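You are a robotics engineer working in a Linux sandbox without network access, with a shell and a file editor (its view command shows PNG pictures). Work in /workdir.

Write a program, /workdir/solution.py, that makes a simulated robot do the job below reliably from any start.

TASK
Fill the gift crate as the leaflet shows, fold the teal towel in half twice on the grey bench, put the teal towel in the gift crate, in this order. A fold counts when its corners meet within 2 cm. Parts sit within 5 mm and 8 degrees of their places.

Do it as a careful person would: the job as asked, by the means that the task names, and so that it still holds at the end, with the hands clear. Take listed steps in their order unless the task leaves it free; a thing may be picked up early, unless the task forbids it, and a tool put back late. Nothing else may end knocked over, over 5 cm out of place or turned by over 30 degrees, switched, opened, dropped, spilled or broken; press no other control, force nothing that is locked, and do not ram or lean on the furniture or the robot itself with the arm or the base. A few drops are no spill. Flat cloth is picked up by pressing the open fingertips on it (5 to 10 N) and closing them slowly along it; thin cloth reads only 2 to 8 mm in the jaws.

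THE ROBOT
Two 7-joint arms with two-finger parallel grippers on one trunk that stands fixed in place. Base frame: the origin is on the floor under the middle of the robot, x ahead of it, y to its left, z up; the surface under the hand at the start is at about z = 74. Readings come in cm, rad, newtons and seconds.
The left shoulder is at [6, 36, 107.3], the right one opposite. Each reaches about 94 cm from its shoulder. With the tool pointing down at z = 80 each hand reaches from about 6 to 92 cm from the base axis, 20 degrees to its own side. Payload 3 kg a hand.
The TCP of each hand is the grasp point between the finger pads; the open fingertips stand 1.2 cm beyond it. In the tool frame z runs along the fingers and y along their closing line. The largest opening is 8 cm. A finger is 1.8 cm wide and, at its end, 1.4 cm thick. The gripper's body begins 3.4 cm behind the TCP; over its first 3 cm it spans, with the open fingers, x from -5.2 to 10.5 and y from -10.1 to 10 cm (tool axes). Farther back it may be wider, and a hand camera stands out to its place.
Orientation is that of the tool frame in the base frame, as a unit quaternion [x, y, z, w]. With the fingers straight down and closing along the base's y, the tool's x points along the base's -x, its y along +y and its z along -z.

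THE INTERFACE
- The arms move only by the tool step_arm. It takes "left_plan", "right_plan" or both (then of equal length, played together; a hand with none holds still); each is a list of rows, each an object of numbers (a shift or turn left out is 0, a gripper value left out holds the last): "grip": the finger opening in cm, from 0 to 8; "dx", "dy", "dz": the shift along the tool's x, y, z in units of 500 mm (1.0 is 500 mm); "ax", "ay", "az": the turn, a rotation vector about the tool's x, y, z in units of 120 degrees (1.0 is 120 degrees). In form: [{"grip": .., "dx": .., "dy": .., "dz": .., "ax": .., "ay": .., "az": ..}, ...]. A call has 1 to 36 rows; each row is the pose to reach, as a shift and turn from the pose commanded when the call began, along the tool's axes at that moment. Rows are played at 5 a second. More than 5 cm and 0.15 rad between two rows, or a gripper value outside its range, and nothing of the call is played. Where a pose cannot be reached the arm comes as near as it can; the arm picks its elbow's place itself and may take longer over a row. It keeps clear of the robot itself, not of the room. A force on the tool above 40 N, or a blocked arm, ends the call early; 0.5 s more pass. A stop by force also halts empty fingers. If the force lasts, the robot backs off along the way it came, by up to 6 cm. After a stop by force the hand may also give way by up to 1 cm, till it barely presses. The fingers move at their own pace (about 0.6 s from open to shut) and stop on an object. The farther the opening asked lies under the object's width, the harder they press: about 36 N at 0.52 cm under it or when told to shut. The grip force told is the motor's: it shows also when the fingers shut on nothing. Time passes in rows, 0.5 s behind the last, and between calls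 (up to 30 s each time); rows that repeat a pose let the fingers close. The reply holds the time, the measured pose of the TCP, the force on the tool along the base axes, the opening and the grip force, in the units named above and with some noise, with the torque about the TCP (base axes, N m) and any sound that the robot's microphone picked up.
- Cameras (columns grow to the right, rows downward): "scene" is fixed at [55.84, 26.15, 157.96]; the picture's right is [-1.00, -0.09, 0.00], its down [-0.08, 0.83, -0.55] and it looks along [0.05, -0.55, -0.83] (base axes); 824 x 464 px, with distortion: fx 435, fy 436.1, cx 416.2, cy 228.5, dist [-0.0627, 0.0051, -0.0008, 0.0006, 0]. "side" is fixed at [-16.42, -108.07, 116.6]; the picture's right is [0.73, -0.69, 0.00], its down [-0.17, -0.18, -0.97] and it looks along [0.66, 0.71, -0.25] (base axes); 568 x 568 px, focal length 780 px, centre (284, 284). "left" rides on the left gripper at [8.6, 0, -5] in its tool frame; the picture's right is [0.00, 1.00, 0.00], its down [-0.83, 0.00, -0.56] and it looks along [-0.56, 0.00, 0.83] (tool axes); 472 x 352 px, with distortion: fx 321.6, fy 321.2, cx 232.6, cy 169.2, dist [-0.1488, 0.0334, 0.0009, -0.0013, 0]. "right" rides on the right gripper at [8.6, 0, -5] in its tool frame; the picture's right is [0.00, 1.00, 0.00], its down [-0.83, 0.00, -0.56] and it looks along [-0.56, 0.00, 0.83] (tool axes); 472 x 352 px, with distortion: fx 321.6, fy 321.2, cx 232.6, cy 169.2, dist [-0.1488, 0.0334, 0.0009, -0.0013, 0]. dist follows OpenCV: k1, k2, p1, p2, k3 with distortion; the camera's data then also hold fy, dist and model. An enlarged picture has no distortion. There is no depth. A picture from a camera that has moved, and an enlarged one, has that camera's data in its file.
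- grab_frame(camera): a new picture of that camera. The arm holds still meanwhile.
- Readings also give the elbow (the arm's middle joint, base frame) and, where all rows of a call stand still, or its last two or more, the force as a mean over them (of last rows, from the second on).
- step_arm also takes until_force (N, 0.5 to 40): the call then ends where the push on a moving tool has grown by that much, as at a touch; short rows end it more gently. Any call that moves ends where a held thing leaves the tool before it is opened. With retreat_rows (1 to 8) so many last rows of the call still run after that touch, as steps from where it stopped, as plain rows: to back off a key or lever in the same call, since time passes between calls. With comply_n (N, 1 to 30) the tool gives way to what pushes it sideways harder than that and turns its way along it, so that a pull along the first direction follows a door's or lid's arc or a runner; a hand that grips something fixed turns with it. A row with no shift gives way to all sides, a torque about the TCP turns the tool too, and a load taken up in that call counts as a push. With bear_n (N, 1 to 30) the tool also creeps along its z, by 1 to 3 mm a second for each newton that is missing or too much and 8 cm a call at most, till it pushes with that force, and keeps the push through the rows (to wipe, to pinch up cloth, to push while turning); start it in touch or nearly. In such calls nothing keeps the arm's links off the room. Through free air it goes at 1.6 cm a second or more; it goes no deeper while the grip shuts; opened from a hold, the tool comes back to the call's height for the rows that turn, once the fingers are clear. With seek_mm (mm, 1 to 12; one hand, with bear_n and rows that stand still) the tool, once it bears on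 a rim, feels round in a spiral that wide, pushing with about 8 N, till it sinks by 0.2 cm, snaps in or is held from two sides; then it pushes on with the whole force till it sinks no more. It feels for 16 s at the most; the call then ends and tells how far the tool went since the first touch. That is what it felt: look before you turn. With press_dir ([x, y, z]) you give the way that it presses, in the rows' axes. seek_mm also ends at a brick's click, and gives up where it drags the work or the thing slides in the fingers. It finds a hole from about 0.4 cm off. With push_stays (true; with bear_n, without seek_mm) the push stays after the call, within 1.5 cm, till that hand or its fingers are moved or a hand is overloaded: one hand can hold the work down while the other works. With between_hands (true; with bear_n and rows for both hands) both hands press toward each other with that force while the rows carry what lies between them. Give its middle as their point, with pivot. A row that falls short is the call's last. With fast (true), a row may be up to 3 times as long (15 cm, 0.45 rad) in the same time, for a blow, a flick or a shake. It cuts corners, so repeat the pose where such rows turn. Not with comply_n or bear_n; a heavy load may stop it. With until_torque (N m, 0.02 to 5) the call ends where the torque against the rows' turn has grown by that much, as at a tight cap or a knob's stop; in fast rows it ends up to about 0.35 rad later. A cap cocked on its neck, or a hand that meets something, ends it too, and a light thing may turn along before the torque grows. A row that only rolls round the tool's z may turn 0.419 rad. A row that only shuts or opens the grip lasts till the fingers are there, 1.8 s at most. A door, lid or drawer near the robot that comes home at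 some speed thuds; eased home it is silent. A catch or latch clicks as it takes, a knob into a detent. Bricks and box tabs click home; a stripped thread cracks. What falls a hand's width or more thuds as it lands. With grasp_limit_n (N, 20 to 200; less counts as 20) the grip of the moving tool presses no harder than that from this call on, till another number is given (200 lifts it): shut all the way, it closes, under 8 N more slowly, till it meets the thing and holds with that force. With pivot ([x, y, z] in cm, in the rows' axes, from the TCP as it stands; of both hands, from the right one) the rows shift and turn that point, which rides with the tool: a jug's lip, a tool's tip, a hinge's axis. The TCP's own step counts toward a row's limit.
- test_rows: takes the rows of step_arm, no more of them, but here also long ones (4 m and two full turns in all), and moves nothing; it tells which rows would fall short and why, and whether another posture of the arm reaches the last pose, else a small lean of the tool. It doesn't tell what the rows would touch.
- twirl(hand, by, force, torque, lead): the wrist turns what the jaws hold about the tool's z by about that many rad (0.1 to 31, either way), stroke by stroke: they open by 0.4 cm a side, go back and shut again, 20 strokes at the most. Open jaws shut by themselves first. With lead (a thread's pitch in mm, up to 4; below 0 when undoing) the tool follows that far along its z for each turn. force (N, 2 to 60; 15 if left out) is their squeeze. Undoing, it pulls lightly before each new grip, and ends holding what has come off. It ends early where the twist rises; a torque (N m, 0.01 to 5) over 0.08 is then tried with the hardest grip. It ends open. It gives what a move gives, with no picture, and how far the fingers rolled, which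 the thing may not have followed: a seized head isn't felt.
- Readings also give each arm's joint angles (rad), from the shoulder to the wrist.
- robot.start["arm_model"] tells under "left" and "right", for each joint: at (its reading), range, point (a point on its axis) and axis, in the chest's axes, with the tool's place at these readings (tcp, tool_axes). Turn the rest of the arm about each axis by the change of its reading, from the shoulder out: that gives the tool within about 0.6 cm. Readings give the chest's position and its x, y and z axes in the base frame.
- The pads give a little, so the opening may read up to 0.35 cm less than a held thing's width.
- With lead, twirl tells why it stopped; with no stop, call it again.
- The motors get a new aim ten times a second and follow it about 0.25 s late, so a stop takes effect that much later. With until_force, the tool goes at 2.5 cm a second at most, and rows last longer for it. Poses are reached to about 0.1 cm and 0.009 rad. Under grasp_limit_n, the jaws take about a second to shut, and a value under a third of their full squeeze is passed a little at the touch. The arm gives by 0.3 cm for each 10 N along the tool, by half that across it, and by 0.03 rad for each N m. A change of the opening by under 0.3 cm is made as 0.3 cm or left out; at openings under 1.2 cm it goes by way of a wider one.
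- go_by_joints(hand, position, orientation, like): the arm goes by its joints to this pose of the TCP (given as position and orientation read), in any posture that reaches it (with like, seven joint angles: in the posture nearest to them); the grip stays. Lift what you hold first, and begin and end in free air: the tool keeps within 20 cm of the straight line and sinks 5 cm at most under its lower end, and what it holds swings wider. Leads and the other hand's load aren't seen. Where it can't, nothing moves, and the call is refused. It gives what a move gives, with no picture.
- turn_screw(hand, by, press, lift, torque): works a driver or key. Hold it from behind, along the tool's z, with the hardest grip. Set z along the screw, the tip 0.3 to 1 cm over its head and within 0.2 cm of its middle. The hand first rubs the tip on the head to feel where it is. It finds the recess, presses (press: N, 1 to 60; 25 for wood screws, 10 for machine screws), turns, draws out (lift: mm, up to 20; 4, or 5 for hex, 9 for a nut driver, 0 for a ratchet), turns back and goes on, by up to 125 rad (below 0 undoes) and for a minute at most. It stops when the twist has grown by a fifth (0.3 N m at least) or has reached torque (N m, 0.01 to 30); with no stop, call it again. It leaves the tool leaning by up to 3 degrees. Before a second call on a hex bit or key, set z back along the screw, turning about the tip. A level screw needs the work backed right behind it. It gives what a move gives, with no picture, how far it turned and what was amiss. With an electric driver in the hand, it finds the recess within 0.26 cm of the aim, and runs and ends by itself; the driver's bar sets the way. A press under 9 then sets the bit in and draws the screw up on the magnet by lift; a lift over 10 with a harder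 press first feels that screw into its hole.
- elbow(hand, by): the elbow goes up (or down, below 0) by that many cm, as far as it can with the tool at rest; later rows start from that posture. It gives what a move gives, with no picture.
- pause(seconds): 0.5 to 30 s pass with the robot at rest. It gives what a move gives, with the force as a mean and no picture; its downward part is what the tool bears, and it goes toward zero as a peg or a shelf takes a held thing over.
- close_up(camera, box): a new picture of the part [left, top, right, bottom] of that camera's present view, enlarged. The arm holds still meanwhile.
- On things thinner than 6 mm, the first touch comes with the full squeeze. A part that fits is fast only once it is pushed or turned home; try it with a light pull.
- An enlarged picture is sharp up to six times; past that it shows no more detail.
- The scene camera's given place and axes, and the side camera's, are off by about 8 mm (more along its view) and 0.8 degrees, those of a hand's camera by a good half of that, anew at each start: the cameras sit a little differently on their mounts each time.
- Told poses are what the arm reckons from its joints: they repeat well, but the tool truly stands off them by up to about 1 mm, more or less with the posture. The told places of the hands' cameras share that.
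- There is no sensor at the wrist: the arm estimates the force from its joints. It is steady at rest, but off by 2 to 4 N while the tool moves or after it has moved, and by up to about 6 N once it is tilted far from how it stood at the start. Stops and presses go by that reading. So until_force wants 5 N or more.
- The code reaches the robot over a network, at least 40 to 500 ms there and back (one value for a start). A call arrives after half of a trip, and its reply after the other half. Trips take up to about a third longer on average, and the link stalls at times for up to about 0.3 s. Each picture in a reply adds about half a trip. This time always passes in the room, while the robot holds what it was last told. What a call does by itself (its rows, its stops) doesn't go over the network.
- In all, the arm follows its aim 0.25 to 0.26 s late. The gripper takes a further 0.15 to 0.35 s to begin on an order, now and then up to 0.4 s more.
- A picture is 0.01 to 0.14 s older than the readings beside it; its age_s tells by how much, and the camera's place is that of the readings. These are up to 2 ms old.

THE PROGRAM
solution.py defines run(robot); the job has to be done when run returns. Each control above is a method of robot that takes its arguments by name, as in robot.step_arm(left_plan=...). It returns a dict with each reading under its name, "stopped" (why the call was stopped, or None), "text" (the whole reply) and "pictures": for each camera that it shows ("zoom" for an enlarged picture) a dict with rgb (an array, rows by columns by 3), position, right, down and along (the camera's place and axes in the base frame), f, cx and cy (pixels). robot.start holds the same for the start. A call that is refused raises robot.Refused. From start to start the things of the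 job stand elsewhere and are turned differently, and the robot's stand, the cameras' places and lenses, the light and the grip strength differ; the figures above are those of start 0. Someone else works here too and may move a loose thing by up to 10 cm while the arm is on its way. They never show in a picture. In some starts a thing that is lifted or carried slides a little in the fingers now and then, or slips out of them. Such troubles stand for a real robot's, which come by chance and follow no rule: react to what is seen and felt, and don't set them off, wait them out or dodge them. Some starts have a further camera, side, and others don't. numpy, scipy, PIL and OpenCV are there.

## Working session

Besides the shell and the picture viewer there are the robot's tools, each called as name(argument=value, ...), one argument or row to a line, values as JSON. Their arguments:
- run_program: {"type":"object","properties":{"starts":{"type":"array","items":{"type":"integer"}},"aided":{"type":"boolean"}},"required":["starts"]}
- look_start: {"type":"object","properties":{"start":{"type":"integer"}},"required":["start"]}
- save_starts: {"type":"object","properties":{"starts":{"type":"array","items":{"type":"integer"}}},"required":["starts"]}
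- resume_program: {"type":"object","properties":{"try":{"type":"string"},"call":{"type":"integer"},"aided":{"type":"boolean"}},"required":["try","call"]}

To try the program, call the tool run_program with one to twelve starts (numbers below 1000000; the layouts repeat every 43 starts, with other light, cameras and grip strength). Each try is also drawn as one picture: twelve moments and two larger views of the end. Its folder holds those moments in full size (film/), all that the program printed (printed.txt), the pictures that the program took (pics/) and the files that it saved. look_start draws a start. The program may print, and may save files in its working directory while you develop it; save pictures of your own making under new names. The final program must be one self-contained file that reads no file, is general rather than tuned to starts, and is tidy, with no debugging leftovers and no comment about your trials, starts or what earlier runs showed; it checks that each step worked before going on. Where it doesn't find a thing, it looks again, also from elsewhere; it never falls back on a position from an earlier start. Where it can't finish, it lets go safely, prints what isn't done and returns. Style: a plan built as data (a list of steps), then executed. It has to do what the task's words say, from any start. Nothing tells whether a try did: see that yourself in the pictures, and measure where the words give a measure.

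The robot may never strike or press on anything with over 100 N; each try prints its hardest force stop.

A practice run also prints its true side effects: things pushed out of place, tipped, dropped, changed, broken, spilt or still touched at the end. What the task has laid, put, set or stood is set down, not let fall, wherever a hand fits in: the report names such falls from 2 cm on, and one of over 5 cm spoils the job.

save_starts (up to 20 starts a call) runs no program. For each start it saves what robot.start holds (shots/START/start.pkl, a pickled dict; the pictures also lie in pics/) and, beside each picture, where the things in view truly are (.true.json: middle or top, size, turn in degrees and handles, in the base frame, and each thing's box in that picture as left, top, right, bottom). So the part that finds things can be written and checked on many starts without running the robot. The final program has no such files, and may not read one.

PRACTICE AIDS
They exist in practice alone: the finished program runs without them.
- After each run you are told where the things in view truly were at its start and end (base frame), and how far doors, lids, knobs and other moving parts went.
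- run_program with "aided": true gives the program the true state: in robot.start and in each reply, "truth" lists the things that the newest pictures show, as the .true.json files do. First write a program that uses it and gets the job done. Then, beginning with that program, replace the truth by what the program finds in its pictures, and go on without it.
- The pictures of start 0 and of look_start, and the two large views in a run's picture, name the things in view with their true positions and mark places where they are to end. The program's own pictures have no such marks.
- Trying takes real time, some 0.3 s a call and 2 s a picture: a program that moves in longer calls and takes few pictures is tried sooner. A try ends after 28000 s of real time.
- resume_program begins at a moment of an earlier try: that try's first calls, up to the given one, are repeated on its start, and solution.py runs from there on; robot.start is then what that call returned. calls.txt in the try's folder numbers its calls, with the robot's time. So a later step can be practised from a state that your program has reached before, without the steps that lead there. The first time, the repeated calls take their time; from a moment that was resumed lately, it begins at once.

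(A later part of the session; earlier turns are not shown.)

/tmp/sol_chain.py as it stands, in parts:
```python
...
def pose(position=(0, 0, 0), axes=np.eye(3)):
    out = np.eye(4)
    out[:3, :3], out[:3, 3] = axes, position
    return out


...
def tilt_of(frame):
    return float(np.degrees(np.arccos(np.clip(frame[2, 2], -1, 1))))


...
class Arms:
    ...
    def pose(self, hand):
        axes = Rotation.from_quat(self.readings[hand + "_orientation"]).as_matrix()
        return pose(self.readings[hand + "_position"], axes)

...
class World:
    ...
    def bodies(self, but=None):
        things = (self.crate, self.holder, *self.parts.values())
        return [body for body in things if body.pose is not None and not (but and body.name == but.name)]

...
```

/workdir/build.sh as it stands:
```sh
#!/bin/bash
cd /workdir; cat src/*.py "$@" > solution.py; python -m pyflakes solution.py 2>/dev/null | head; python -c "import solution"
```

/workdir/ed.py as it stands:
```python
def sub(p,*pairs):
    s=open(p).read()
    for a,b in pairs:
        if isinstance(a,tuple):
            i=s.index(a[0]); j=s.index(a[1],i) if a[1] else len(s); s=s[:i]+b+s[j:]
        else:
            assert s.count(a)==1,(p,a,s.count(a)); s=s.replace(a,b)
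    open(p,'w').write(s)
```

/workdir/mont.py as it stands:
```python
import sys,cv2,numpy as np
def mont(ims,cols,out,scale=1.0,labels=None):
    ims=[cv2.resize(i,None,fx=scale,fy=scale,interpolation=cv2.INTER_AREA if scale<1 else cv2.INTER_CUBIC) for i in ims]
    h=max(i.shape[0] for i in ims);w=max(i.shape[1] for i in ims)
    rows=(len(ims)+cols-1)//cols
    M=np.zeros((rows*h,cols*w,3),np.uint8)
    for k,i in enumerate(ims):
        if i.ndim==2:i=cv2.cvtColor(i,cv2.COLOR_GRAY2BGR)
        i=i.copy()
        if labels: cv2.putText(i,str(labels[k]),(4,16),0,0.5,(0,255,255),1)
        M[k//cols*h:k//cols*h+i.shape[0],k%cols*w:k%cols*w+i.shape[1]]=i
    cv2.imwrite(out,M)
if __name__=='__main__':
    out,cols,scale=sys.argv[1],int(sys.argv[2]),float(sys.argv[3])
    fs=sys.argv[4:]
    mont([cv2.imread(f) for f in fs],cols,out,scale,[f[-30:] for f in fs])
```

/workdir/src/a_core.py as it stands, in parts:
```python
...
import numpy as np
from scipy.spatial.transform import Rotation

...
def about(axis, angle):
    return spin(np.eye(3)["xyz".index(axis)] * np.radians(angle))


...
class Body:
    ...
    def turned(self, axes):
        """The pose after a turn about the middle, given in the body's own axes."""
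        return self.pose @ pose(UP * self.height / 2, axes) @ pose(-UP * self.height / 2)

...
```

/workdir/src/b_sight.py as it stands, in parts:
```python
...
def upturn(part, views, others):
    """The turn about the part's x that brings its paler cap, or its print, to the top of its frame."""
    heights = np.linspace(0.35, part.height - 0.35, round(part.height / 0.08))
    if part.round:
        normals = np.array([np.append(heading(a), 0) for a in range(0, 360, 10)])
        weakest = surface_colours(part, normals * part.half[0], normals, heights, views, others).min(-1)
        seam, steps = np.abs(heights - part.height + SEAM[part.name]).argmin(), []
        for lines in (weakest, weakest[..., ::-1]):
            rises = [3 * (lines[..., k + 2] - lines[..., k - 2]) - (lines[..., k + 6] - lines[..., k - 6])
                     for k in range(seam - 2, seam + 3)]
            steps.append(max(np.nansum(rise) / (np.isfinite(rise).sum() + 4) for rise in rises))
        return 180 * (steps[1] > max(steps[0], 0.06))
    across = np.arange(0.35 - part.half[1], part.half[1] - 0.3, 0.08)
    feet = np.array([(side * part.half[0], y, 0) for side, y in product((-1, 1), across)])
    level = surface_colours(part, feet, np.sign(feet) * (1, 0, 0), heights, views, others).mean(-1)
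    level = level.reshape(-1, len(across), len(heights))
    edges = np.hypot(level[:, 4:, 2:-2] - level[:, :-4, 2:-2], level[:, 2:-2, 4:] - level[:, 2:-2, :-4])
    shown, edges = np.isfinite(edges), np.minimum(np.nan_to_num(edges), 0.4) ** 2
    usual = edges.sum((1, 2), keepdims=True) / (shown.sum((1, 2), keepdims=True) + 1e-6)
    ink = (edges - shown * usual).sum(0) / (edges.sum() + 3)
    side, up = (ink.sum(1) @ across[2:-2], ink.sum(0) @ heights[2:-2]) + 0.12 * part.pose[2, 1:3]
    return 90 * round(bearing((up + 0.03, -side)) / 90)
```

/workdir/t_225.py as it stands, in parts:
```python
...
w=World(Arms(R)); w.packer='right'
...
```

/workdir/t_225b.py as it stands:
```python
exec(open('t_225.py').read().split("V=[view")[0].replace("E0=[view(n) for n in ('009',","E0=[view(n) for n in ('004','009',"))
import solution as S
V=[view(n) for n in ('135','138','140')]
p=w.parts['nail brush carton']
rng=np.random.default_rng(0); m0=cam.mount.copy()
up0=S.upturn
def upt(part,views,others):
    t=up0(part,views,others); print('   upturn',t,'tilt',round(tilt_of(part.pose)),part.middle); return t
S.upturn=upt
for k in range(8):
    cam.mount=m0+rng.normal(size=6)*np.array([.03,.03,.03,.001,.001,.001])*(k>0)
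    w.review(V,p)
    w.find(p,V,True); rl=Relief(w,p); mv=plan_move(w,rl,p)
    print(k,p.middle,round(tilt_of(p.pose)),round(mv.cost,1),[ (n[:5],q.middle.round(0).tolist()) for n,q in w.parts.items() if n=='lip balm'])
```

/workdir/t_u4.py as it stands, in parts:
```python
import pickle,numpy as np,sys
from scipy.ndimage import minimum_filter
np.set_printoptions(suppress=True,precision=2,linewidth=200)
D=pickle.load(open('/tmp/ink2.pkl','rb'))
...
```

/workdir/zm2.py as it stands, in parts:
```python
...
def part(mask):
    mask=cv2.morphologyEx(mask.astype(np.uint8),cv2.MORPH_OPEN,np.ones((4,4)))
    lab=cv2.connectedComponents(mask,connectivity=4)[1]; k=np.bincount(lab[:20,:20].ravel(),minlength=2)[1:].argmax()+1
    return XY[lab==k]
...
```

```bash
cd /workdir && python - <<'E'
from ed import sub
sub('src/b_sight.py',(("    shown, edges = np.isfinite(edges), np.minimum",None),
'''    shown = minimum_filter(np.isfinite(edges), (1, 11, 11))
    ink, shown = np.where(shown, np.clip(edges - 0.03, 0, 0.3), 0).sum(0), shown.sum(0)
    ink /= ink.sum() / (shown.sum() + 1) + 0.01

    def doubt(turn):
        """The lowest third of the face is blank, and a carton rather stands on its foot than on its head."""
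        marks, cells = (np.array_split(np.rot90(x, -turn // 90), 3, axis=1)[0].sum() for x in (ink, shown))
        return (marks + 40) / (cells + 100) - 0.12 * part.turned(about("x", turn))[2, 2] - 0.03 * (turn == 0)

    return min((0, 90, 180, 270), key=doubt)


'''))
sub('src/a_core.py',("from scipy.spatial.transform","from scipy.ndimage import minimum_filter\nfrom scipy.spatial.transform"))
E
./build.sh; python t_225b.py
```

```text
0.8941591532732261 [ 0.25  0.19 -0.23  0.    0.    0.  ] [ 49.74 -18.55  74.  ] -8.806988454600129
   upturn 180 tilt 180 [ 57.53 -35.96  78.2 ]
   upturn 0 tilt 0 [ 57.53 -35.96  78.2 ]
   upturn 0 tilt 0 [ 57.53 -35.97  78.2 ]
   upturn 90 tilt 90 [ 57.49 -36.02  78.09]
   upturn 0 tilt 0 [ 57.53 -35.97  78.2 ]
0 [ 57.53 -35.96  78.2 ] 0 1.5 [('lip b', [32.0, -48.0, 77.0])]
   upturn 180 tilt 180 [ 57.51 -35.91  78.2 ]
   upturn 0 tilt 0 [ 57.51 -35.91  78.2 ]
   upturn 90 tilt 90 [ 57.47 -35.96  78.19]
   upturn 0 tilt 0 [ 57.51 -35.91  78.2 ]
   upturn 90 tilt 90 [ 57.61 -35.77  78.09]
1 [ 57.51 -35.91  78.2 ] 0 1.5 [('lip b', [32.0, -48.0, 77.0])]
   upturn 180 tilt 180 [ 57.57 -35.9   78.2 ]
   upturn 180 tilt 180 [ 57.57 -35.9   78.2 ]
   upturn 0 tilt 0 [ 57.57 -35.9   78.2 ]
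   upturn 0 tilt 0 [ 57.57 -35.9   78.2 ]
   upturn 0 tilt 0 [ 57.57 -35.9   78.2 ]
2 [ 57.57 -35.9   78.2 ] 0 1.6 [('lip b', [32.0, -48.0, 77.0])]
   upturn 90 tilt 90 [ 57.47 -36.09  78.24]
   upturn 0 tilt 0 [ 57.54 -35.97  78.2 ]
   upturn 180 tilt 180 [ 57.54 -35.97  78.2 ]
3 [ 57.54 -35.97  78.2 ] 0 1.5 [('lip b', [32.0, -48.0, 77.0])]
   upturn 180 tilt 180 [ 57.52 -35.94  78.2 ]
   upturn 0 tilt 0 [ 57.52 -35.94  78.2 ]
   upturn 90 tilt 90 [ 57.46 -36.06  78.09]
   upturn 90 tilt 90 [ 57.48 -36.    78.14]
   upturn 0 tilt 0 [ 57.52 -35.94  78.2 ]
4 [ 57.52 -35.94  78.2 ] 0 1.5 [('lip b', [32.0, -48.0, 77.0])]
   upturn 180 tilt 180 [ 57.55 -35.99  78.2 ]
   upturn 0 tilt 0 [ 57.55 -35.99  78.2 ]
   upturn 90 tilt 90 [ 57.48 -36.07  78.3 ]
   upturn 90 tilt 90 [ 57.53 -36.    78.3 ]
5 [ 57.55 -35.99  78.2 ] 0 1.5 [('lip b', [32.0, -48.0, 77.0])]
   upturn 180 tilt 180 [ 57.56 -36.03  78.2 ]
   upturn 90 tilt 90 [ 57.51 -36.07  78.4 ]
   upturn 90 tilt 90 [ 57.49 -36.11  78.34]
   upturn 0 tilt 0 [ 57.55 -36.03  78.2 ]
   upturn 0 tilt 0 [ 57.56 -36.03  78.2 ]
   upturn 0 tilt 0 [ 57.56 -36.03  78.2 ]
6 [ 57.55 -36.03  78.2 ] 0 1.5 [('lip b', [32.0, -48.0, 77.0])]
   upturn 180 tilt 180 [ 57.48 -36.    78.2 ]
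   upturn 0 tilt 0 [ 57.49 -36.    78.2 ]
   upturn 90 tilt 90 [ 57.48 -36.03  77.9 ]
7 [ 57.48 -36.    78.2 ] 0 1.5 [('lip b', [32.0, -48.0, 77.0])]
```

```bash
cd /workdir && cat >> t_225b.py <<'E'
up=p.pose.copy()
for t in (90,180,270):
    p.pose=up; p.pose=p.turned(about('x',t)); r=up0(p,V,w.bodies(p)); print('given',t,'->',r,'tilt after',round(tilt_of(p.turned(about('x',r)))))
E
sed -i 's/for k in range(8)/for k in range(1)/' t_225b.py; python t_225b.py | tail -3
cp solution.py /tmp/sol_chain.py; (timeout 500 python chain.py 11 70 > /tmp/c1.txt & timeout 500 python chain.py 12 70 > /tmp/c2.txt; wait); cat /tmp/c1.txt /tmp/c2.txt | grep -c OK; grep -h BAD /tmp/c1.txt /tmp/c2.txt
```

```text
given 90 -> 270 tilt after 0
given 180 -> 180 tilt after 0
given 270 -> 90 tilt after 0
129
BAD 33 nail bru -1 5 -76 NONE
BAD 33 shampoo  1 -32 38 NONE
BAD 19 lip balm -13 -8 160 NONE
BAD 33 hand cre -1 -31 48 NONE
BAD 33 soap car -8 -35 17 NONE
BAD 2 scent ro -14 -4 -104 NONE
BAD 15 body was -14 1 -97 NONE
BAD 9 lotion b 2 -29 165 NONE
BAD 26 scent ro -1 8 -5 NONE
BAD 33 scent ro -1 5 -100 NONE
BAD 35 lip balm 1 -1 59 NONE
```

```bash
cd /workdir && cat src/i_fold.py src/f_cloth.py
```

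```text
# ---------------------------------------------------------------- folding the towel and putting it away

# Folding: the share of the way across, and the height of the fingertips.
FOLD_PATH = ((0.0, 2.8), (0.15, 6.8), (0.5, 12.0), (0.8, 8.0))
BEYOND = {1: 0.1, 2: 0.9}                   # layers: how much farther than the mirror image the fingers go
SKEW = 0.85                                 # the second fold pushes its inner layer out, so the first sets it back
LEAD = 0.37                                 # the second fold's flap trails toward the crease, so it is led away
OFF_CENTRE = 1.0                            # several layers are held this much nearer to their loose corners
RUN_IN = 30.0                               # this far from its bay, the towel leaves the hand room beside the crate
# Drawing the towel over the crate's wall: how far the fingertips are short of their last place, and their height.
STOW_PATH = ((22.0, 3.5), (18.0, 8.0), (11.0, 8.0), (6.0, 7.2), (2.5, 4.8), (0.0, 2.2))
# How far apart the corners may be seen to lie: on the bench, where they have yet to be carried, and in the crate.
MOST_SPREAD = {0.0: 1.8, CRATE_FLOOR: 2.0}
# A hand takes an edge so far aside of the point that lies at this share of its length.
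Hold = namedtuple("Hold", "share aside")


def see_sheet(world, layers, floor=0.0):
    """The towel's outline with its corners set exactly, if it lies as a neat rectangle of so many layers."""
    outline, view = see_towel(world, layers, floor)
    if not outline.is_neat(layers):
        raise Spoiled(f"the towel does not lie neatly in {layers} layers")
    seen = [seen_corner(view, outline.corners, k, layers, floor) for k in range(4)]
    outline.corners = np.array([rough if corner is None else corner for rough, corner in zip(outline.corners, seen)])
    return outline


def outward(corners, k):
    """The outward direction of the side that begins at this corner."""
    return normal_of(unit(corners[(k + 1) % 4] - corners[k % 4]))


def on_free_bench(world, points, margin=2.5):
    x, y, _ = apply(invert(world.front), [lifted(point, 0) for point in points]).T
    return x.min() > margin and y.min() > 12.5 and y.max() < 62


def fold_stops(corners, k, hold, layers, drag):
    """The stops that take this side to the opposite one, after pulling the towel some way along."""
    out, far = outward(corners, k), outward(corners, k + 2)
    taken, met = (1 - hold.share) * corners[[k, k - 1]] + hold.share * corners[[k - 3, k - 2]]
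    pin = taken - FLAP[layers] * out - hold.aside * normal_of(out)
    landing = met + (BEYOND[layers] - FLAP[layers]) * far + hold.aside * normal_of(far) + drag * out
    start = pin + drag * out
    stops = [Stop(lifted(pin, 0.4 * layers), bearing(out), TAKE), Stop(lifted(pin, 2.0), bearing(out), SET)]
    stops += [Stop(lifted(start + (landing - start) * share, z), bearing(out), SWING) for share, z in FOLD_PATH]
    return stops + [Stop(lifted(landing + back * out, 0.8 + 0.8 * layers + z), bearing(far), LAND, -1)
                    for back, z in ((1.2, 2.2), (0.0, 0.0))]


def fold_holds(world, corners, layers, open_side):
    """The sides that can be folded over, with the hands' holds."""
    for k in range(4):
        along = -normal_of(outward(corners, k))
        if layers == 1:
            for way in (1, -1):
                if way * along @ world.site[:2, 1] < 0.6:
                    yield k, dict(zip(HANDS, [Hold(0, INSET), Hold(1, -INSET)][::way]))
        elif abs(along @ open_side) > 0.7 and (world.skew is None or outward(corners, k) @ world.skew < 0):
            for hand in HANDS:
                yield k, {hand: Hold(0.5, OFF_CENTRE * np.sign(along @ open_side))}


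def fold_options(world, corners, layers, open_side):
    """The ways to fold the towel, each with its corners afterwards and the direction of its open side."""
    for (k, holds), drag in product(fold_holds(world, corners, layers, open_side), (0, 4, 8, 12)):
        out = outward(corners, k)
        folded = corners + drag * out
        for near, far in ((k, k - 1), ((k + 1) % 4, (k + 2) % 4)):
            folded[near] = (folded[near] + folded[far]) / 2
        if not on_free_bench(world, folded):
            continue
        cost = drag / 3 + (1 + out @ world.site[:2, 0] if layers == 1 else (1 + out @ world.front[:2, 1]) / 2)
        stops = {hand: fold_stops(corners, k, hold, layers, drag) for hand, hold in holds.items()}
        yield Option(cost, stops, (folded, outward(corners, k + 2)))


def sight_edge(views, stops, edge, layers):
    """How the hands must shift for the towel's edge to be so far beyond their stops, or None if it is not near."""
    shifts = {}
    for hand, stop in stops.items():
        out = heading(stop.out)
        spot = stop.tip[:2] + edge * out
        shift = edge_shift(views, spot - 2 * normal_of(out), spot + 2 * normal_of(out), out, layers, 0.0)
        if shift is None:
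            return None
        shifts[hand] = shift * out
    return shifts


def take_edge(world, option, layers):
    """Pinches all layers at the option's first stops; returns its strokes, shifted to where the edge was, or None."""
    arms = world.arms
    if not hover(world, at_stop(option.strokes, 0)):
        return None
    shifts = sight_edge([world.look(hand) for hand in option.stops], at_stop(option.stops, 0), FLAP[layers], layers)
    if not shifts:
        return None
    strokes = {hand: [nip.moved(shifts[hand]) for nip in nips] for hand, nips in option.strokes.items()}
    nips = at_stop(strokes, 0)
    if pinch(arms, nips, layers):
        return strokes
    release(arms, nips)
    return None


def skews_for(world, relief, fold):
    """How each hand sets the top layer askew in the first fold, to suit the easiest second fold."""
    (folded, far), world.skew = fold.details, None
    across = normal_of(far)
    longer = folded + 1.5 * np.outer(np.sign((folded - folded.mean(0)) @ across), across)
    second = choose(world, relief, fold_options(world, longer, 2, far), 2, False)
    world.skew = SKEW * (second.details[1] if second else across)
    return {hand: world.skew + 0.8 * SKEW * far * np.sign((stops[-1].tip[:2] - folded.mean(0)) @ world.skew)
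            for hand, stops in fold.stops.items()}


def fold_towel(world, layers):
    """Checks that the towel lies neatly in so many layers, and folds it in half."""
    arms = world.arms
    for _ in range(4):
        corners, relief = see_sheet(world, layers).corners, Relief(world, None, 12)
        fold = choose(world, relief, fold_options(world, corners, layers, world.open_sides.get(1)), layers)
        if fold is None:
            raise Spoiled("the towel cannot be folded where it lies")
        skews = skews_for(world, relief, fold) if layers == 1 else dict.fromkeys(HANDS, LEAD * world.open_sides[1])
        strokes = take_edge(world, fold, layers)
        if strokes is None:
            continue
        swing = {hand: nips[1:4] + [nip.moved(share * skews[hand]) for nip, (share, _) in zip(nips[4:], FOLD_PATH[2:])]
                 for hand, nips in strokes.items()}
        if carry(arms, swing, 2.0):
            views = [world.look(hand) for hand in strokes]
            shifts = sight_edge(views, at_stop(fold.stops, -1), FLAP[layers] - BEYOND[layers], layers)
            landing = {hand: [nip.moved(skews[hand] + (shifts[hand] if shifts else 0)) for nip in nips[-2:]]
                       for hand, nips in (fold.strokes if shifts else strokes).items()}
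            if carry(arms, landing, 1.5):
                release(arms, at_stop(landing, -1))
                world.towel_spot, world.open_sides[layers] = fold.details[0].mean(0), fold.details[1]
                return
        put_down(world, strokes)
    raise Spoiled("the towel's edge cannot be taken")


def check_corners(world, floor=0.0):
    """Measures from close by how well the four loose corners meet."""
    corners, relief = see_sheet(world, 4, floor).corners, Relief(world, None, 12)
    sides = [max((outward(corners, k) for k in range(4)), key=side.dot) for side in world.open_sides.values()]
    way = bearing(-sides[0] - sides[1])
    corner = standing(max(corners, key=(sides[0] + sides[1]).dot), BENCH_Z + floor, way + 135)
    looks = [(way, (88, 78)), (way, (63, 70, 55))] + [(way + aside, (27, 35, 45)) for aside in (-35, 35) if not floor]
    views = [enlarged_view(world, relief, apply(corner, (-1.6, -1.6, 1.2)), *look) for look in looks]
    if any(views[:2]):
        spread = corner_spread(corner, views[0], views[1] or views[0], *views[2:])
        if spread > MOST_SPREAD[floor]:
            raise Inexact(f"the towel's corners lie {spread:.1f} cm apart")


def to_bay(world, corners):
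    """The number of the folded towel's spine, the bearing at which it enters the bay, and the motion to there."""
    k = min(range(4), key=lambda k: outward(corners, k) @ world.open_sides[2])
    way = yaw_of(world.crate.pose) + (90 if world.crate.pose[:2, 0] @ world.front[:2, 0] < 0 else -90)
    bay = apply(world.crate.pose, (*BAY.mean(0), 0))[:2] - 0.4 * heading(way)
    return k, way, Motion(corners.mean(0), wrap(way - bearing(outward(corners, k))), bay)


def line_up_towel(world):
    """Pushes the folded towel to the crate's side, spine foremost, since a long pull would fan its layers out."""
    world.park(other(world.packer))
    world.relocate_crate(world.packer)
    for _ in range(4):
        outline = see_sheet(world, 4)
        _, way, (centre, turn, bay) = to_bay(world, outline.corners)
        goal = bay - RUN_IN * heading(way)
        if length(goal - centre) < 1.5 and abs(turn) < 8:
            return
        options = [option for share, cost in ((1.0, 0), (0.5, 4))
                   for option in shove_options(world, outline, Motion(centre, share * turn, goal), cost)]
        pushing = choose(world, Relief(world, None, 12), options, 4)
        if pushing is None:
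            return
        turning = about("z", shove(world, pushing))[:2, :2]
        world.open_sides = {fold: turning @ side for fold, side in world.open_sides.items()}


def stow_options(world, corners):
    """The ways to draw the folded towel into its bay by its spine."""
    k, way, motion = to_bay(world, corners)
    out = outward(corners, k)
    aside = OFF_CENTRE * np.sign(world.open_sides[1] @ normal_of(out)) * normal_of(out)
    pin = (corners[k] + corners[(k + 1) % 4]) / 2 - FLAP[4] * out + aside
    stops = [Stop(lifted(pin, 1.5), bearing(out), TAKE), Stop(lifted(pin, 3.5), bearing(out), SET)]
    stops += [Stop(lifted(motion.of(pin) - back * heading(way), CRATE_FLOOR + z), way, SWING if back else SET)
              for back, z in STOW_PATH]
    return [Option(0.0, {hand: stops}) for hand in HANDS if abs(motion.turn) < 40]


def stow_towel(world):
    """Carries the folded towel into the crate."""
    arms = world.arms
    world.park(other(world.packer))
    world.relocate_crate(world.packer)
    for _ in range(4):
        stowing = choose(world, Relief(world, None, 12), stow_options(world, see_sheet(world, 4).corners), 4)
        if stowing is None:
            raise Spoiled("the folded towel cannot be taken where it lies")
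        strokes = take_edge(world, stowing, 4)
        if strokes is None:
            continue
        (hand, raising), (_, lowering) = *strokes.items(), *stowing.strokes.items()
        if not (carry(arms, {hand: raising[1:2] + lowering[2:3]}, 1.5) and carry(arms, {hand: lowering[3:]}, 1.3)):
            put_down(world, [hand])
            raise Spoiled("the towel slipped on the way")
        release(arms, {hand: lowering[-1]}, FLAP[4])
        world.towel_spot = apply(world.crate.pose, (*BAY.mean(0), 0))[:2]
        return
    raise Spoiled("the folded towel cannot be taken")


def check_towel(world):
    """Looks whether the towel lies folded and wholly inside its bay."""
    corners = see_sheet(world, 4, CRATE_FLOOR).corners
    inside = apply(invert(world.crate.pose), [lifted(corner, 0) for corner in corners])[:, :2]
    if (inside < BAY[0] - 0.5).any() or (inside > BAY[1] + 0.5).any():
        raise Spoiled("the towel does not lie inside the crate")


# ---------------------------------------------------------------- seeing the towel

SIDE, LAYER = 29.7, 0.5                     # the towel's edge and thickness
OUTLINE_STEP = 0.25
INSET = 2.2                                 # the hands take an edge this far from its ends
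# By the number of layers: the least and the most for the towel's two sides, how much of that rectangle it
# fills, and how far it may fall short of the rectangle's corners.
SHAPES = {1: ((28.9, 29.0), (31.0, 31.2), 0.938, 1.8),
          2: ((13.0, 29.0), (15.7, 31.1), 0.88, 2.2),
          4: ((13.0, 13.5), (16.2, 17.2), 0.85, 2.2)}


def normal_of(along):
    """The direction to the right of this one: outward on an outline that runs anticlockwise."""
    return np.array([along[1], -along[0]])


def lifted(xy, height):
    return np.array([xy[0], xy[1], BENCH_Z + height])


def is_teal(view, rgb):
    red, blue = np.moveaxis((tint_of(rgb) - view.camera.grey)[..., :2], -1, 0)
    return (red < -0.28) & (blue > -0.12) & (blue < np.minimum(0.3, -0.6 * red))


def despeckled(mask, size):
    return cv2.morphologyEx(mask.astype(np.uint8), cv2.MORPH_OPEN, np.ones((size, size)))


def largest_contour(mask):
    contours = cv2.findContours(mask.astype(np.uint8), cv2.RETR_EXTERNAL, cv2.CHAIN_APPROX_NONE)[0]
    return max(contours, key=cv2.contourArea)[:, 0] if contours else np.zeros((0, 2))


def is_plain(view, points):
    """Which points are in the picture and not behind the fingers."""
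    rays = unit(points.reshape(-1, 3) - view.position)
    return view.holds(view.project(points)) & (view.cast([], rays)[2] < 0).reshape(points.shape[:-1])


class Outline:
    """The towel seen from above: evenly spaced points that run anticlockwise, and the rectangle round them."""

    def __init__(self, view, pixels, floor, layers):
        shadows = [view.on_level(pixels, BENCH_Z + floor + z) for z in (0.1, layers * LAYER)]
        self.whole = is_plain(view, shadows[0]).all()
        origin, cell = np.median(shadows[0][:, :2], axis=0) - 40, 0.08
        masks = [cv2.fillPoly(np.zeros((1000, 1000), np.uint8),
                              [np.round(np.clip((shadow[:, :2] - origin) / cell, 0, 999)).astype(np.int32)], 1)
                 for shadow in shadows]
        points = (largest_contour(masks[0] & masks[1]) * cell + origin).astype(np.float32)
        self.area = cv2.contourArea(points)
        points = cv2.approxPolyDP(points, 0.1, True)[:, 0]
        points = points[::1 if cv2.contourArea(points, True) > 0 else -1]
        ring = np.vstack([points, points[:1]]).astype(float)
        run = np.r_[0, np.cumsum(np.linalg.norm(np.diff(ring, axis=0), axis=1))]
        self.points = np.column_stack([np.interp(np.arange(0, run[-1], OUTLINE_STEP), run, c) for c in ring.T])
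        corners = cv2.boxPoints(cv2.minAreaRect(points))
        self.corners = corners[::1 if cv2.contourArea(corners, True) > 0 else -1].astype(float)
        self.middle = self.corners.mean(0)
        self.sides = np.sort(np.linalg.norm(self.corners[1:3] - self.corners[:2], axis=1))

    def is_neat(self, layers):
        """Whether the towel is the rectangle that it makes in so many layers."""
        (short, long), (least, most, fill, rounding) = self.sides, SHAPES[layers]
        gap = max(np.linalg.norm(self.points - corner, axis=1).min() for corner in self.corners)
        return ((least < self.sides) & (self.sides < most)).all() and self.area > fill * short * long and gap < rounding

    def tips(self):
        """The outline's pointed places, with their angles."""
        arm = round(3.5 / OUTLINE_STEP)
        before, after = self.points - np.roll(self.points, arm, 0), np.roll(self.points, -arm, 0) - self.points
        turn = wrap(np.degrees(np.arctan2(*after.T[::-1]) - np.arctan2(*before.T[::-1])))
        peak = turn >= np.max([np.roll(turn, k) for k in range(-arm, arm + 1)], axis=0)
        return [(self.points[k], 180 - turn[k]) for k in np.flatnonzero(peak & (turn > 25))]

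    def depth(self, point):
        """How far inside the outline the point lies."""
        return cv2.pointPolygonTest(self.points.astype(np.float32), tuple(point), True)

    def pin(self, tip, along, out, flaps):
        """Where a fingertip is set to take the edge beside the tip, far enough along it to rest on the cloth."""
        way, places = self.points - tip, []
        for inset, flap in product(INSET + np.arange(3), flaps):
            abreast = np.abs(way @ along - inset) < 0.7
            places.append(tip + inset * along + out * (max(way[abreast] @ out, default=0.0) - flap))
        return max(places, key=lambda place: min(self.depth(place - 0.7 * out), 0.3))


def outline_in(view, floor, layers):
    pixels = largest_contour(despeckled(is_teal(view, view.rgb), 3))
    if len(pixels) < 60 or cv2.contourArea(pixels) < 900:
        return None
    return Outline(view, pixels, floor, layers)


def see_towel(world, layers=1, floor=0.0):
    """Looks for the towel where it was last, then elsewhere, until one picture shows all of it."""
    elsewhere = [apply(world.bench(), (x, y, 0))[:2] for x, y in ((0, 30), (0, 0), (8, 46), (0, -24))]
    for spot in [world.towel_spot] * (world.towel_spot is not None) + elsewhere:
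        hand = min(HANDS, key=lambda hand: length(spot - SHOULDER[hand][:2]) - 8 * (hand == "left"))
        world.park(other(hand))
        for distance in (34, 48, 54, 60)[layers < 4:]:
            target = lifted(spot - distance / 20 * heading(azimuth(hand, spot)), 0)
            world.arms.travel(hand, viewpoint(hand, target, distance, 0, -30), 8)
            view = world.look(hand)
            outline = outline_in(view, floor, layers)
            if outline is None:
                break
            spot = world.towel_spot = outline.middle
            if outline.whole:
                return outline, view
    raise Failed("the towel was not found")


def edge_shift(views, start, end, out, layers, floor):
    """How far outside the line from start to end the towel's edge is seen, or None."""
    steps, shifts = np.arange(-3.0, 3.0, 0.05), []
    for view, point in product(views, np.linspace(start, end, 9)):
        height = 0.1 if out @ (view.position[:2] - point) > 0 else layers * LAYER
        line = lifted(point, floor + height) + np.outer(steps, np.append(out, 0))
        votes = np.where(is_teal(view, view.colours_at(view.project(line)[None])[0]), 1, -1) * is_plain(view, line)
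        k = np.cumsum(votes).argmax() + 1
        if votes[max(k - 12, 0):k].sum() >= 10 and votes[k:k + 12].sum() <= -10:
            shifts.append(steps[k] - 0.025)
    return float(np.median(shifts)) if len(shifts) > 2 else None


def seen_corner(view, corners, k, layers, floor=0.0):
    """Where the view shows the rectangle's corner with this number, or None."""
    corner = corners[k % 4]
    ways = [unit(corners[(k + step) % 4] - corner) for step in (1, -1)]
    for _ in range(2):
        shifts = [edge_shift([view], corner + along, corner + 4.5 * along, -inward, layers, floor)
                  for along, inward in (ways, ways[::-1])]
        if None in shifts:
            return None
        corner = corner - shifts[0] * ways[1] - shifts[1] * ways[0]
    return corner


def view_along(world, relief, target, way, slope):
    """An enlarged view of the target along the bearing and so steeply down, or None if no hand gets there."""
    ray = np.append(heading(way) * np.cos(np.radians(slope)), -np.sin(np.radians(slope)))
    axes = np.array([tool_axes(*turns) for turns in product(range(0, 360, 10), range(-36, 43, 6), (-12, 0, 12))])
    axes = axes[axes @ SIGHT @ ray > np.cos(np.radians(16))]
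    tools = np.array([pose(target - 25 * ray - turned @ LENS, turned) for turned in axes])
    usable = np.isfinite(relief.crowding(pose(-3 * UP) @ tools, 8))
    usable &= apply(invert(world.front), tools[:, :3, 3] - 20 * axes[:, :, 2])[:, 1] < 62
    for hand in HANDS:
        easy = tools[usable & (spare_reach(hand, tools) > 2)]
        if len(easy):
            world.park(other(hand))
            ease = easy[:, :3, :3] @ SIGHT @ ray - easy[:, 2, 2] - np.abs(twist(hand, easy) - WRIST_MIDDLE[hand]) / 2000
            if world.arms.travel(hand, easy[ease.argmax()], 8):
                return world.look_closely(hand, target, 6.5)
    return None


def region_at(view, corner, height, top_only):
    """The places near a corner, in its frame, that the towel seems to cover if it lies at this height.

    The top layer alone reaches as far as the first edge that is seen.
    """
    grid = np.stack(np.meshgrid(*[np.arange(-6, 1.5, 0.045)] * 2, [height]), -1)[:, :, 0]
    rgb = view.colours_at(view.project(apply(corner, grid)))
    mask = is_teal(view, rgb)
    if top_only:
        slopes = np.gradient(cv2.GaussianBlur(np.log(rgb + 8), (0, 0), 1.0), axis=(0, 1))
        steepness = np.hypot(*slopes).mean(-1)
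        mask &= steepness < max(0.014, 3 * np.median(steepness[:50, :50]))
    labels = cv2.connectedComponents(despeckled(mask, 4), None, 4)[1]
    inmost = np.bincount(labels[:25, :25].ravel(), minlength=2)[1:].argmax() + 1
    return set(map(tuple, grid[labels == inmost, :2]))


def corner_spread(corner, upright, steep, *low_views):
    """How far apart the tips of the top layer, of the layers that stand out and of the bottom layer are seen to lie."""
    top, whole = region_at(steep, corner, 2.7, True), region_at(upright or steep, corner, 1.3, False)
    bottom = whole.intersection(*(region_at(view, corner, 0.1, False) for view in low_views if view))
    if not (top and bottom):
        return np.inf
    tips = np.array([max(region, key=heading(way).dot)
                     for region, way in ((top, 45), (whole, 20), (whole, 70), (bottom, 45))])
    return np.linalg.norm(tips[:, None] - tips, axis=-1).max()


def enlarged_view(world, relief, target, way, slopes):
    """The first view that can be had of the target at one of the slopes, from about this bearing."""
    views = (view_along(world, relief, target, way + aside, slope) for slope, aside in product(slopes, (0, 20, -20)))
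    return next(filter(None, views), None)


def find_front(world, views):
    """A frame on the bench's front edge, abreast of the crate, whose x points to the back."""
    lines = np.array([world.bench() @ standing((x, 0), 0, turn)
                      for x, turn in product(np.arange(-26, -17.5, 0.3), np.arange(-8, 8.1, 0.8))])
    points = apply_each(lines, np.array([(x, y, 0) for x in (-0.5, 0.5) for y in np.arange(-30, 56, 2.0)]))
    scores = 0.0
    for view in views:
        level = np.log(view.colours_at(view.project(points)) + 8).reshape(len(lines), 2, -1, 3)
        rays = unit(points.reshape(-1, 3) - view.position)
        bare = view.holds(view.project(points)) & (view.cast(world.bodies(), rays)[2] < 0).reshape(len(lines), -1)
        step = np.abs(level[:, 0] - level[:, 1]).mean(-1) * bare.reshape(len(lines), 2, -1).all(1)
        scores = scores + np.clip(step, 0, 0.15).sum(1)
    clear = scores.max() > 2 * np.median(scores) + 1
    return lines[scores.argmax()] if clear else world.bench() @ pose((-18.5, 0, 0))
```

```bash
cd /workdir; r=runs/074_start215/pics; ls $r/*zoom*.png; python mont.py v/a.png 3 0.9 $r/367_zoom.png $r/370_zoom.png $r/373_zoom.png $r/377_zoom.png $r/414_zoom.png $r/419_zoom.png; cat zm2.py; cat dev/towel.py
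```

```text
runs/074_start215/pics/367_zoom.png
runs/074_start215/pics/370_zoom.png
runs/074_start215/pics/373_zoom.png
runs/074_start215/pics/377_zoom.png
runs/074_start215/pics/414_zoom.png
runs/074_start215/pics/419_zoom.png
from zm import *
XY=np.stack(np.meshgrid(G,G),-1)
def part(mask):
    mask=cv2.morphologyEx(mask.astype(np.uint8),cv2.MORPH_OPEN,np.ones((4,4)))
    lab=cv2.connectedComponents(mask,connectivity=4)[1]; k=np.bincount(lab[:20,:20].ravel(),minlength=2)[1:].argmax()+1
    return XY[lab==k]
def tip(P,ang): return P[(P@heading(ang)).argmax()] if len(P) else np.full(2,np.nan)
def face(v,d,z):
    rgb,T=rect(v,d,z); x=cv2.GaussianBlur(np.log(rgb+8),(0,0),1.)
    g=np.sqrt((cv2.Sobel(x,-1,1,0)**2+cv2.Sobel(x,-1,0,1)**2).mean(-1))/8
    return part(g<max(.014,3*np.median(g[:25,:25])))
def teal(v,d,z): return part(is_teal(v,rect(v,d,z)[0]))
if __name__=='__main__':
  E=[];ims=[];lab=[]
  for d in samples(*sys.argv[1:]):
    T=rect(d['diag'],d,2)[1]; h=np.linalg.norm(T[:,None]-T,axis=2).max()
    p4=tip(face(d['diag'],d,2.),45); O=teal(d['top'],d,1.1); po=[tip(O,a) for a in (20,70)]
    p1=tip(teal(d['low'],d,.1),45) if 'low' in d and not d['floor'] else np.full(2,np.nan)
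    to=[tip(T,a) for a in (20,70)]; P=np.array([p4,*po,p1]); he=np.nanmax(np.linalg.norm(P[:,None]-P,axis=2))
    print(d['name'],'CR' if d['floor'] else '  ','h %.1f est %.1f'%(h,he),'e4',p4-T[3],'z%.1f'%(d['C'][3,2]-74-d['floor']),'eo',po[0]-to[0],po[1]-to[1],'e1',p1-T[0])
    if 'low' in d and not d['floor']:
        rgb=rect(d['low'],d,.1)[0]; im=np.clip(rgb[...,::-1]*2.5,0,255).astype(np.uint8).copy(); m=is_teal(d['low'],rgb); im[cv2.morphologyEx(m.astype(np.uint8),cv2.MORPH_GRADIENT,np.ones((2,2)))>0]=(0,255,0); ims.append(dots(im,T)); lab.append(d['name'])
  mont(ims,5,'v/a.png',1.4,lab)

# ---- towel hooks
def tw():
    t=TRUTH.get('teal towel')
    return (np.array(t['own_corners']),t['lies_open'],t['top_z']) if t else (np.zeros((4,3)),0,0)
def _see(r,w,layers=1,floor=0.):
    o=r[0]; C,op,top=tw(); LOG[-1].update(outline=o.points,layers=layers)
    say('see L%d'%layers,'area %.0f'%o.area,o.sides,'gap %.1f'%max(np.linalg.norm(o.points-c,axis=1).min() for c in o.corners),'open',op,'top',top,'LOG',len(LOG)-1)
_wrap(None,'see_towel',_see)
ID={}
def REC(tag,*x): say('R',tag,*np.round(np.concatenate([np.ravel(v) for v in x]),2))
def axes(w,n,c):
    u=max((outward(c,k) for k in range(4)),key=lambda o:o@w.open_sides[n]); v=-normal_of(u); return np.c_[u,v*(np.sign(v@w.open_sides[1]) if n==2 else 1)]
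def _spread(r,corner,*views):
    C=tw()[0]; h=np.linalg.norm((C[:,None]-C)[...,:2],axis=2).max(); say('SPREAD est %.2f true %.2f'%(r,h),'CR'*bool(corner[2,3]>74.1),[v is not None for v in views].count(False) or '','LOG',len(LOG)-1)
    LOG[-1].update(zooms=[v and (v.picture,v.tool,v.camera.mount.copy(),v.camera.grey) for v in views],corner=corner,L=ID.get('L'))
_wrap(None,'corner_spread',_spread)
def _sheet(r,w,layers,floor=0.):
    C,op,top=tw()
    if not TRUTH or layers==1 or 'top' not in ID: return
    if layers==2:
        A=axes(w,1,r.corners); A[:,1]*=np.sign(A[:,1]@w.skew); S=np.argsort(-C[:,:2]@A[:,1]); P=[sorted(p,key=lambda k:k in ID['top']) for p in (S[:2],S[2:])]
        REC('F1',*[(C[p[1],:2]-C[p[0],:2])@A for p in P],[C[p[1],2]-74 for p in P]); return
    S=C[ID['L']]; REC('CR' if floor else 'F2',np.linalg.norm((C[:,None]-C)[...,:2],axis=2).max(),(S[1:,:2]-S[0,:2])@axes(w,2,r.corners),S[:,2]-74-floor)
_wrap(None,'see_sheet',_sheet)
_wrap(None,'pinch',lambda r,a,n,l,c=0:say('pinch',[(h,a.width(h),round(float(a.pose(h)[2,3]),2),int(p.roll),int(p.pitch),int(twist(h,p.pose()))) for h,p in n.items()]))
_wrap(None,'stretch',lambda r,a,n:say('stretch %.1f'%length(n['left'].tip-n['right'].tip),r and round(r,1)))
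def _ch(r,w,rl,o,layers=1,tested=True):
    if not tested: return
    if not r: say('no option'); return
    d=r.details; n=r.strokes
    say('chose %.1f'%r.cost,tuple(d) if isinstance(d,Lay) else 'shove' if isinstance(d,Motion) else 'floor 0.6' if d is None and layers==4 else ('far %.0f'%bearing(d[1]) if np.ndim(d[1]) else 'floor %.1f'%d[1]) if isinstance(d,tuple) else d,[(h[0],s[0].side,int(s[-1].roll),int(s[-1].pitch),int(r.stops[h][-1].out)) for h,s in n.items()],
        'drag %.0f'%length(d[0].mean(0)-LOG[-1]['outline'].mean(0)-d[1]*7.4) if isinstance(d,tuple) and not isinstance(d,(Lay,Motion)) and np.ndim(d[1]) else '')
    LOG[-1].update(pins=[s[0].tip for s in n.values()])
_wrap(None,'choose',_ch)
_wrap(None,'shove',lambda r,w,o:say('  SHOVED %.0f/%.0f'%(r,o.details.turn),o.details.goal-o.details.pivot))
_wrap(Arms,'unwind',lambda r,a,h:a.is_wound(h) and say('  still wound',h),False)
_wrap(None,'sight_edge',lambda r,v,s,e,l:say('  unseen edge LOG',len(LOG)) if r is None else say('sight',[round(float(r[h]@heading(s[h].out)),2) for h in s]))
_pin=pinch
def pinch(a,nips,layers,*k):
    if TRUTH and 'fold_towel' in CTX['tag']:
        C=tw()[0]; d=np.min([np.linalg.norm(C-n.tip,axis=1) for n in nips.values()],0); near=np.argsort(d)
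        if layers==1: ID['top']=list(near[:2])
        else:
            f=lambda p:sorted(p,key=lambda k:k in ID['top']); ID['L']=f(near[2:])+f(near[:2])[::-1]; n,=nips.values(); u=-heading(n.yaw+90*n.side)
            ID['A']=np.c_[u,normal_of(u)*np.sign(normal_of(u)@CTX['w'].open_sides[1])]
    r=_pin(a,nips,layers,*k)
    return r
_wrap(None,'fold_towel')
PLAN=[s._replace(action=fold_towel) if s.action.__name__=='fold_towel' else s for s in PLAN]
def _noisy(f):
    def g(*a):
        try: return f(*a)
        except Spoiled as e: say('SPOILED',e); raise
    g.__name__=f.__name__; return g
PLAN=[s._replace(action=_noisy(s.action)) if s.action.__name__ in ('fold_towel','new','check_corners','stow_towel','check_towel','line_up_towel') else s for s in PLAN]
_wrap(None,'put_down',lambda r,w,h:say('  PUT DOWN'))
_wrap(None,'hover',lambda r,w,n:r or say('  no hover'))
_wrap(None,'hang_and_lay',lambda r,*a:say('  hung'))
_wrap(None,'carry',lambda r,a,s,*k:r or say('  carry failed',[a.width(h) for h in s]))
def vary(w): pass
def _prep(w):
    vary(w)
    prepare_bench(w); s=invert(w.front)@w.site; say('site',s[:2,3],'%.0f'%yaw_of(s),'front',w.front[:2,3],'%.1f'%yaw_of(w.front),[c.calibrated for c in w.cameras.values()])
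PLAN=[s._replace(action=_prep) if s.action is prepare_bench else s for s in PLAN]
```

View /workdir/v/a.png

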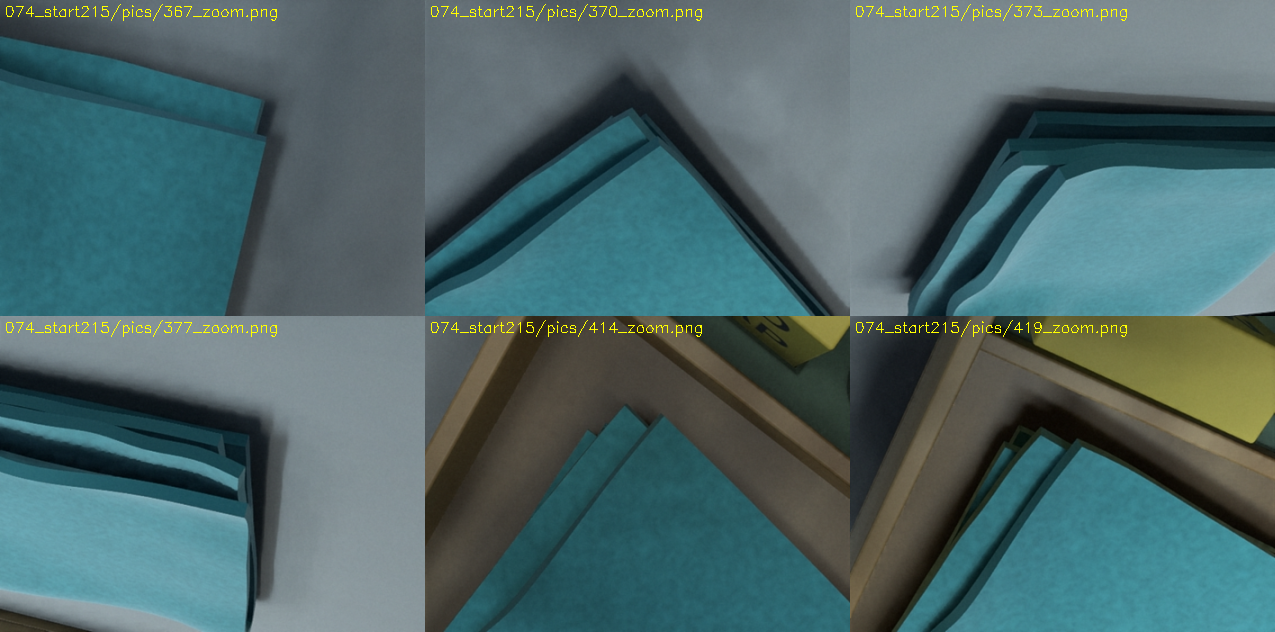

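```bash
cd /workdir && cat zm.py zm3.py; cat runs/074_start215/pics/414_zoom.json; echo; grep -h "SPREAD" runs/07[123]_*/trace.txt | grep CR | awk '{print $4,$6}' | sort -k2 | tr '\n' ';'; ls runs/074_start215
```

```text
import sys,numpy as np,cv2,pickle,os
import zv
from solution import *
from mont import mont
def samples(*runs):
    S={}
    for run in runs:
      for s,i,e in zv.zooms(run):
        cam=Camera(); cam.mount=e['mount']; View(e['pic'],cam,e['tool'],e['w']); 
        k=(run+'_'+s,e['corners'].tobytes()); d=S.setdefault(k,dict(name='%s/%d'%(s,i),A=e['A'],corners=e['corners'],floor=e['floor'],C=np.array(e['T']['teal towel']['own_corners'])[e['L']]))
        d[e['name']]=View(e['zoom'],cam,e['tool'],e['w'])
    return [d for d in S.values() if 'diag' in d and 'top' in d]
STEP=.04; G=np.arange(-4.5,1.5,STEP)
def rect(v,d,z):
    c=max(d['corners'],key=lambda p:p@d['A'].sum(1)); P=np.stack(np.meshgrid(G,G),-1)@d['A'].T+c
    return v.colours_at(v.project(np.dstack([P,np.full(P.shape[:2],74+d['floor']+z)]))),(d['C'][:,:2]-c)@d['A']
def dots(im,T):
    for k,p in enumerate(T): cv2.circle(im,tuple(int(x) for x in (p-G[0])/STEP),2,[(0,0,255),(0,200,255),(255,0,255),(255,255,255)][k],-1)
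    return im
if __name__=='__main__':
    ims=[];lab=[]
    for d in samples('071'):
        rgb,T=rect(d['diag'],d,2.); x=cv2.GaussianBlur(np.log(rgb+8),(0,0),1.)
        g=np.sqrt((cv2.Sobel(x,-1,1,0)**2+cv2.Sobel(x,-1,0,1)**2).mean(-1))/8
        ims.append(dots(cv2.cvtColor(np.clip(g*4000,0,255).astype(np.uint8),cv2.COLOR_GRAY2BGR),T)); lab.append(d['name'])
    mont(ims,7,'v/a.png',1.,lab)
from zm import *
for d in samples(*sys.argv[1:]):
    A=d['A']; c=max(d['corners'],key=lambda p:p@A.sum(1)); F=np.eye(4); F[:2,:2]=A; F[:3,3]=lifted(c,d['floor']); T=(d['C'][:,:2]-c)@A
    low=[d['low']] if 'low' in d and not d['floor'] else []
    tp=lambda R,a:np.array(max(R,key=heading(a).dot))
    top,wh=region_at(d['diag'],F,2.45,True),region_at(d['diag'],F,.75,False)
    print(d['name'],'CR' if d['floor'] else '  ','h %.1f est %.1f'%(np.linalg.norm(T[:,None]-T,axis=2).max(),corner_spread(d['diag'],low,F)),tp(top,45)-T[3],*[tp(wh,a)-tp(T,a) for a in (20,70)])
{"position": [65.49, -17.52, 100.9], "right": [0.5007, -0.8657, -0.0008], "down": [-0.8016, -0.464, 0.3771], "along": [-0.3267, -0.1882, -0.9262], "f": 870.3, "cx": 231.5, "cy": 487.2, "age_s": 0.09}
0.36 0.50;1.11 0.67;1.07 0.78;1.23 0.81;0.73 1.03;0.95 1.12;0.90 1.20;0.96 1.20;1.23 1.20;0.89 1.36;1.02 1.41;1.65 1.42;0.63 1.44;1.58 1.53;1.49 1.56;0.92 1.61;1.64 1.66;1.31 1.82;calls.txt
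film
film.png
pics
printed.txt
solution.py
```

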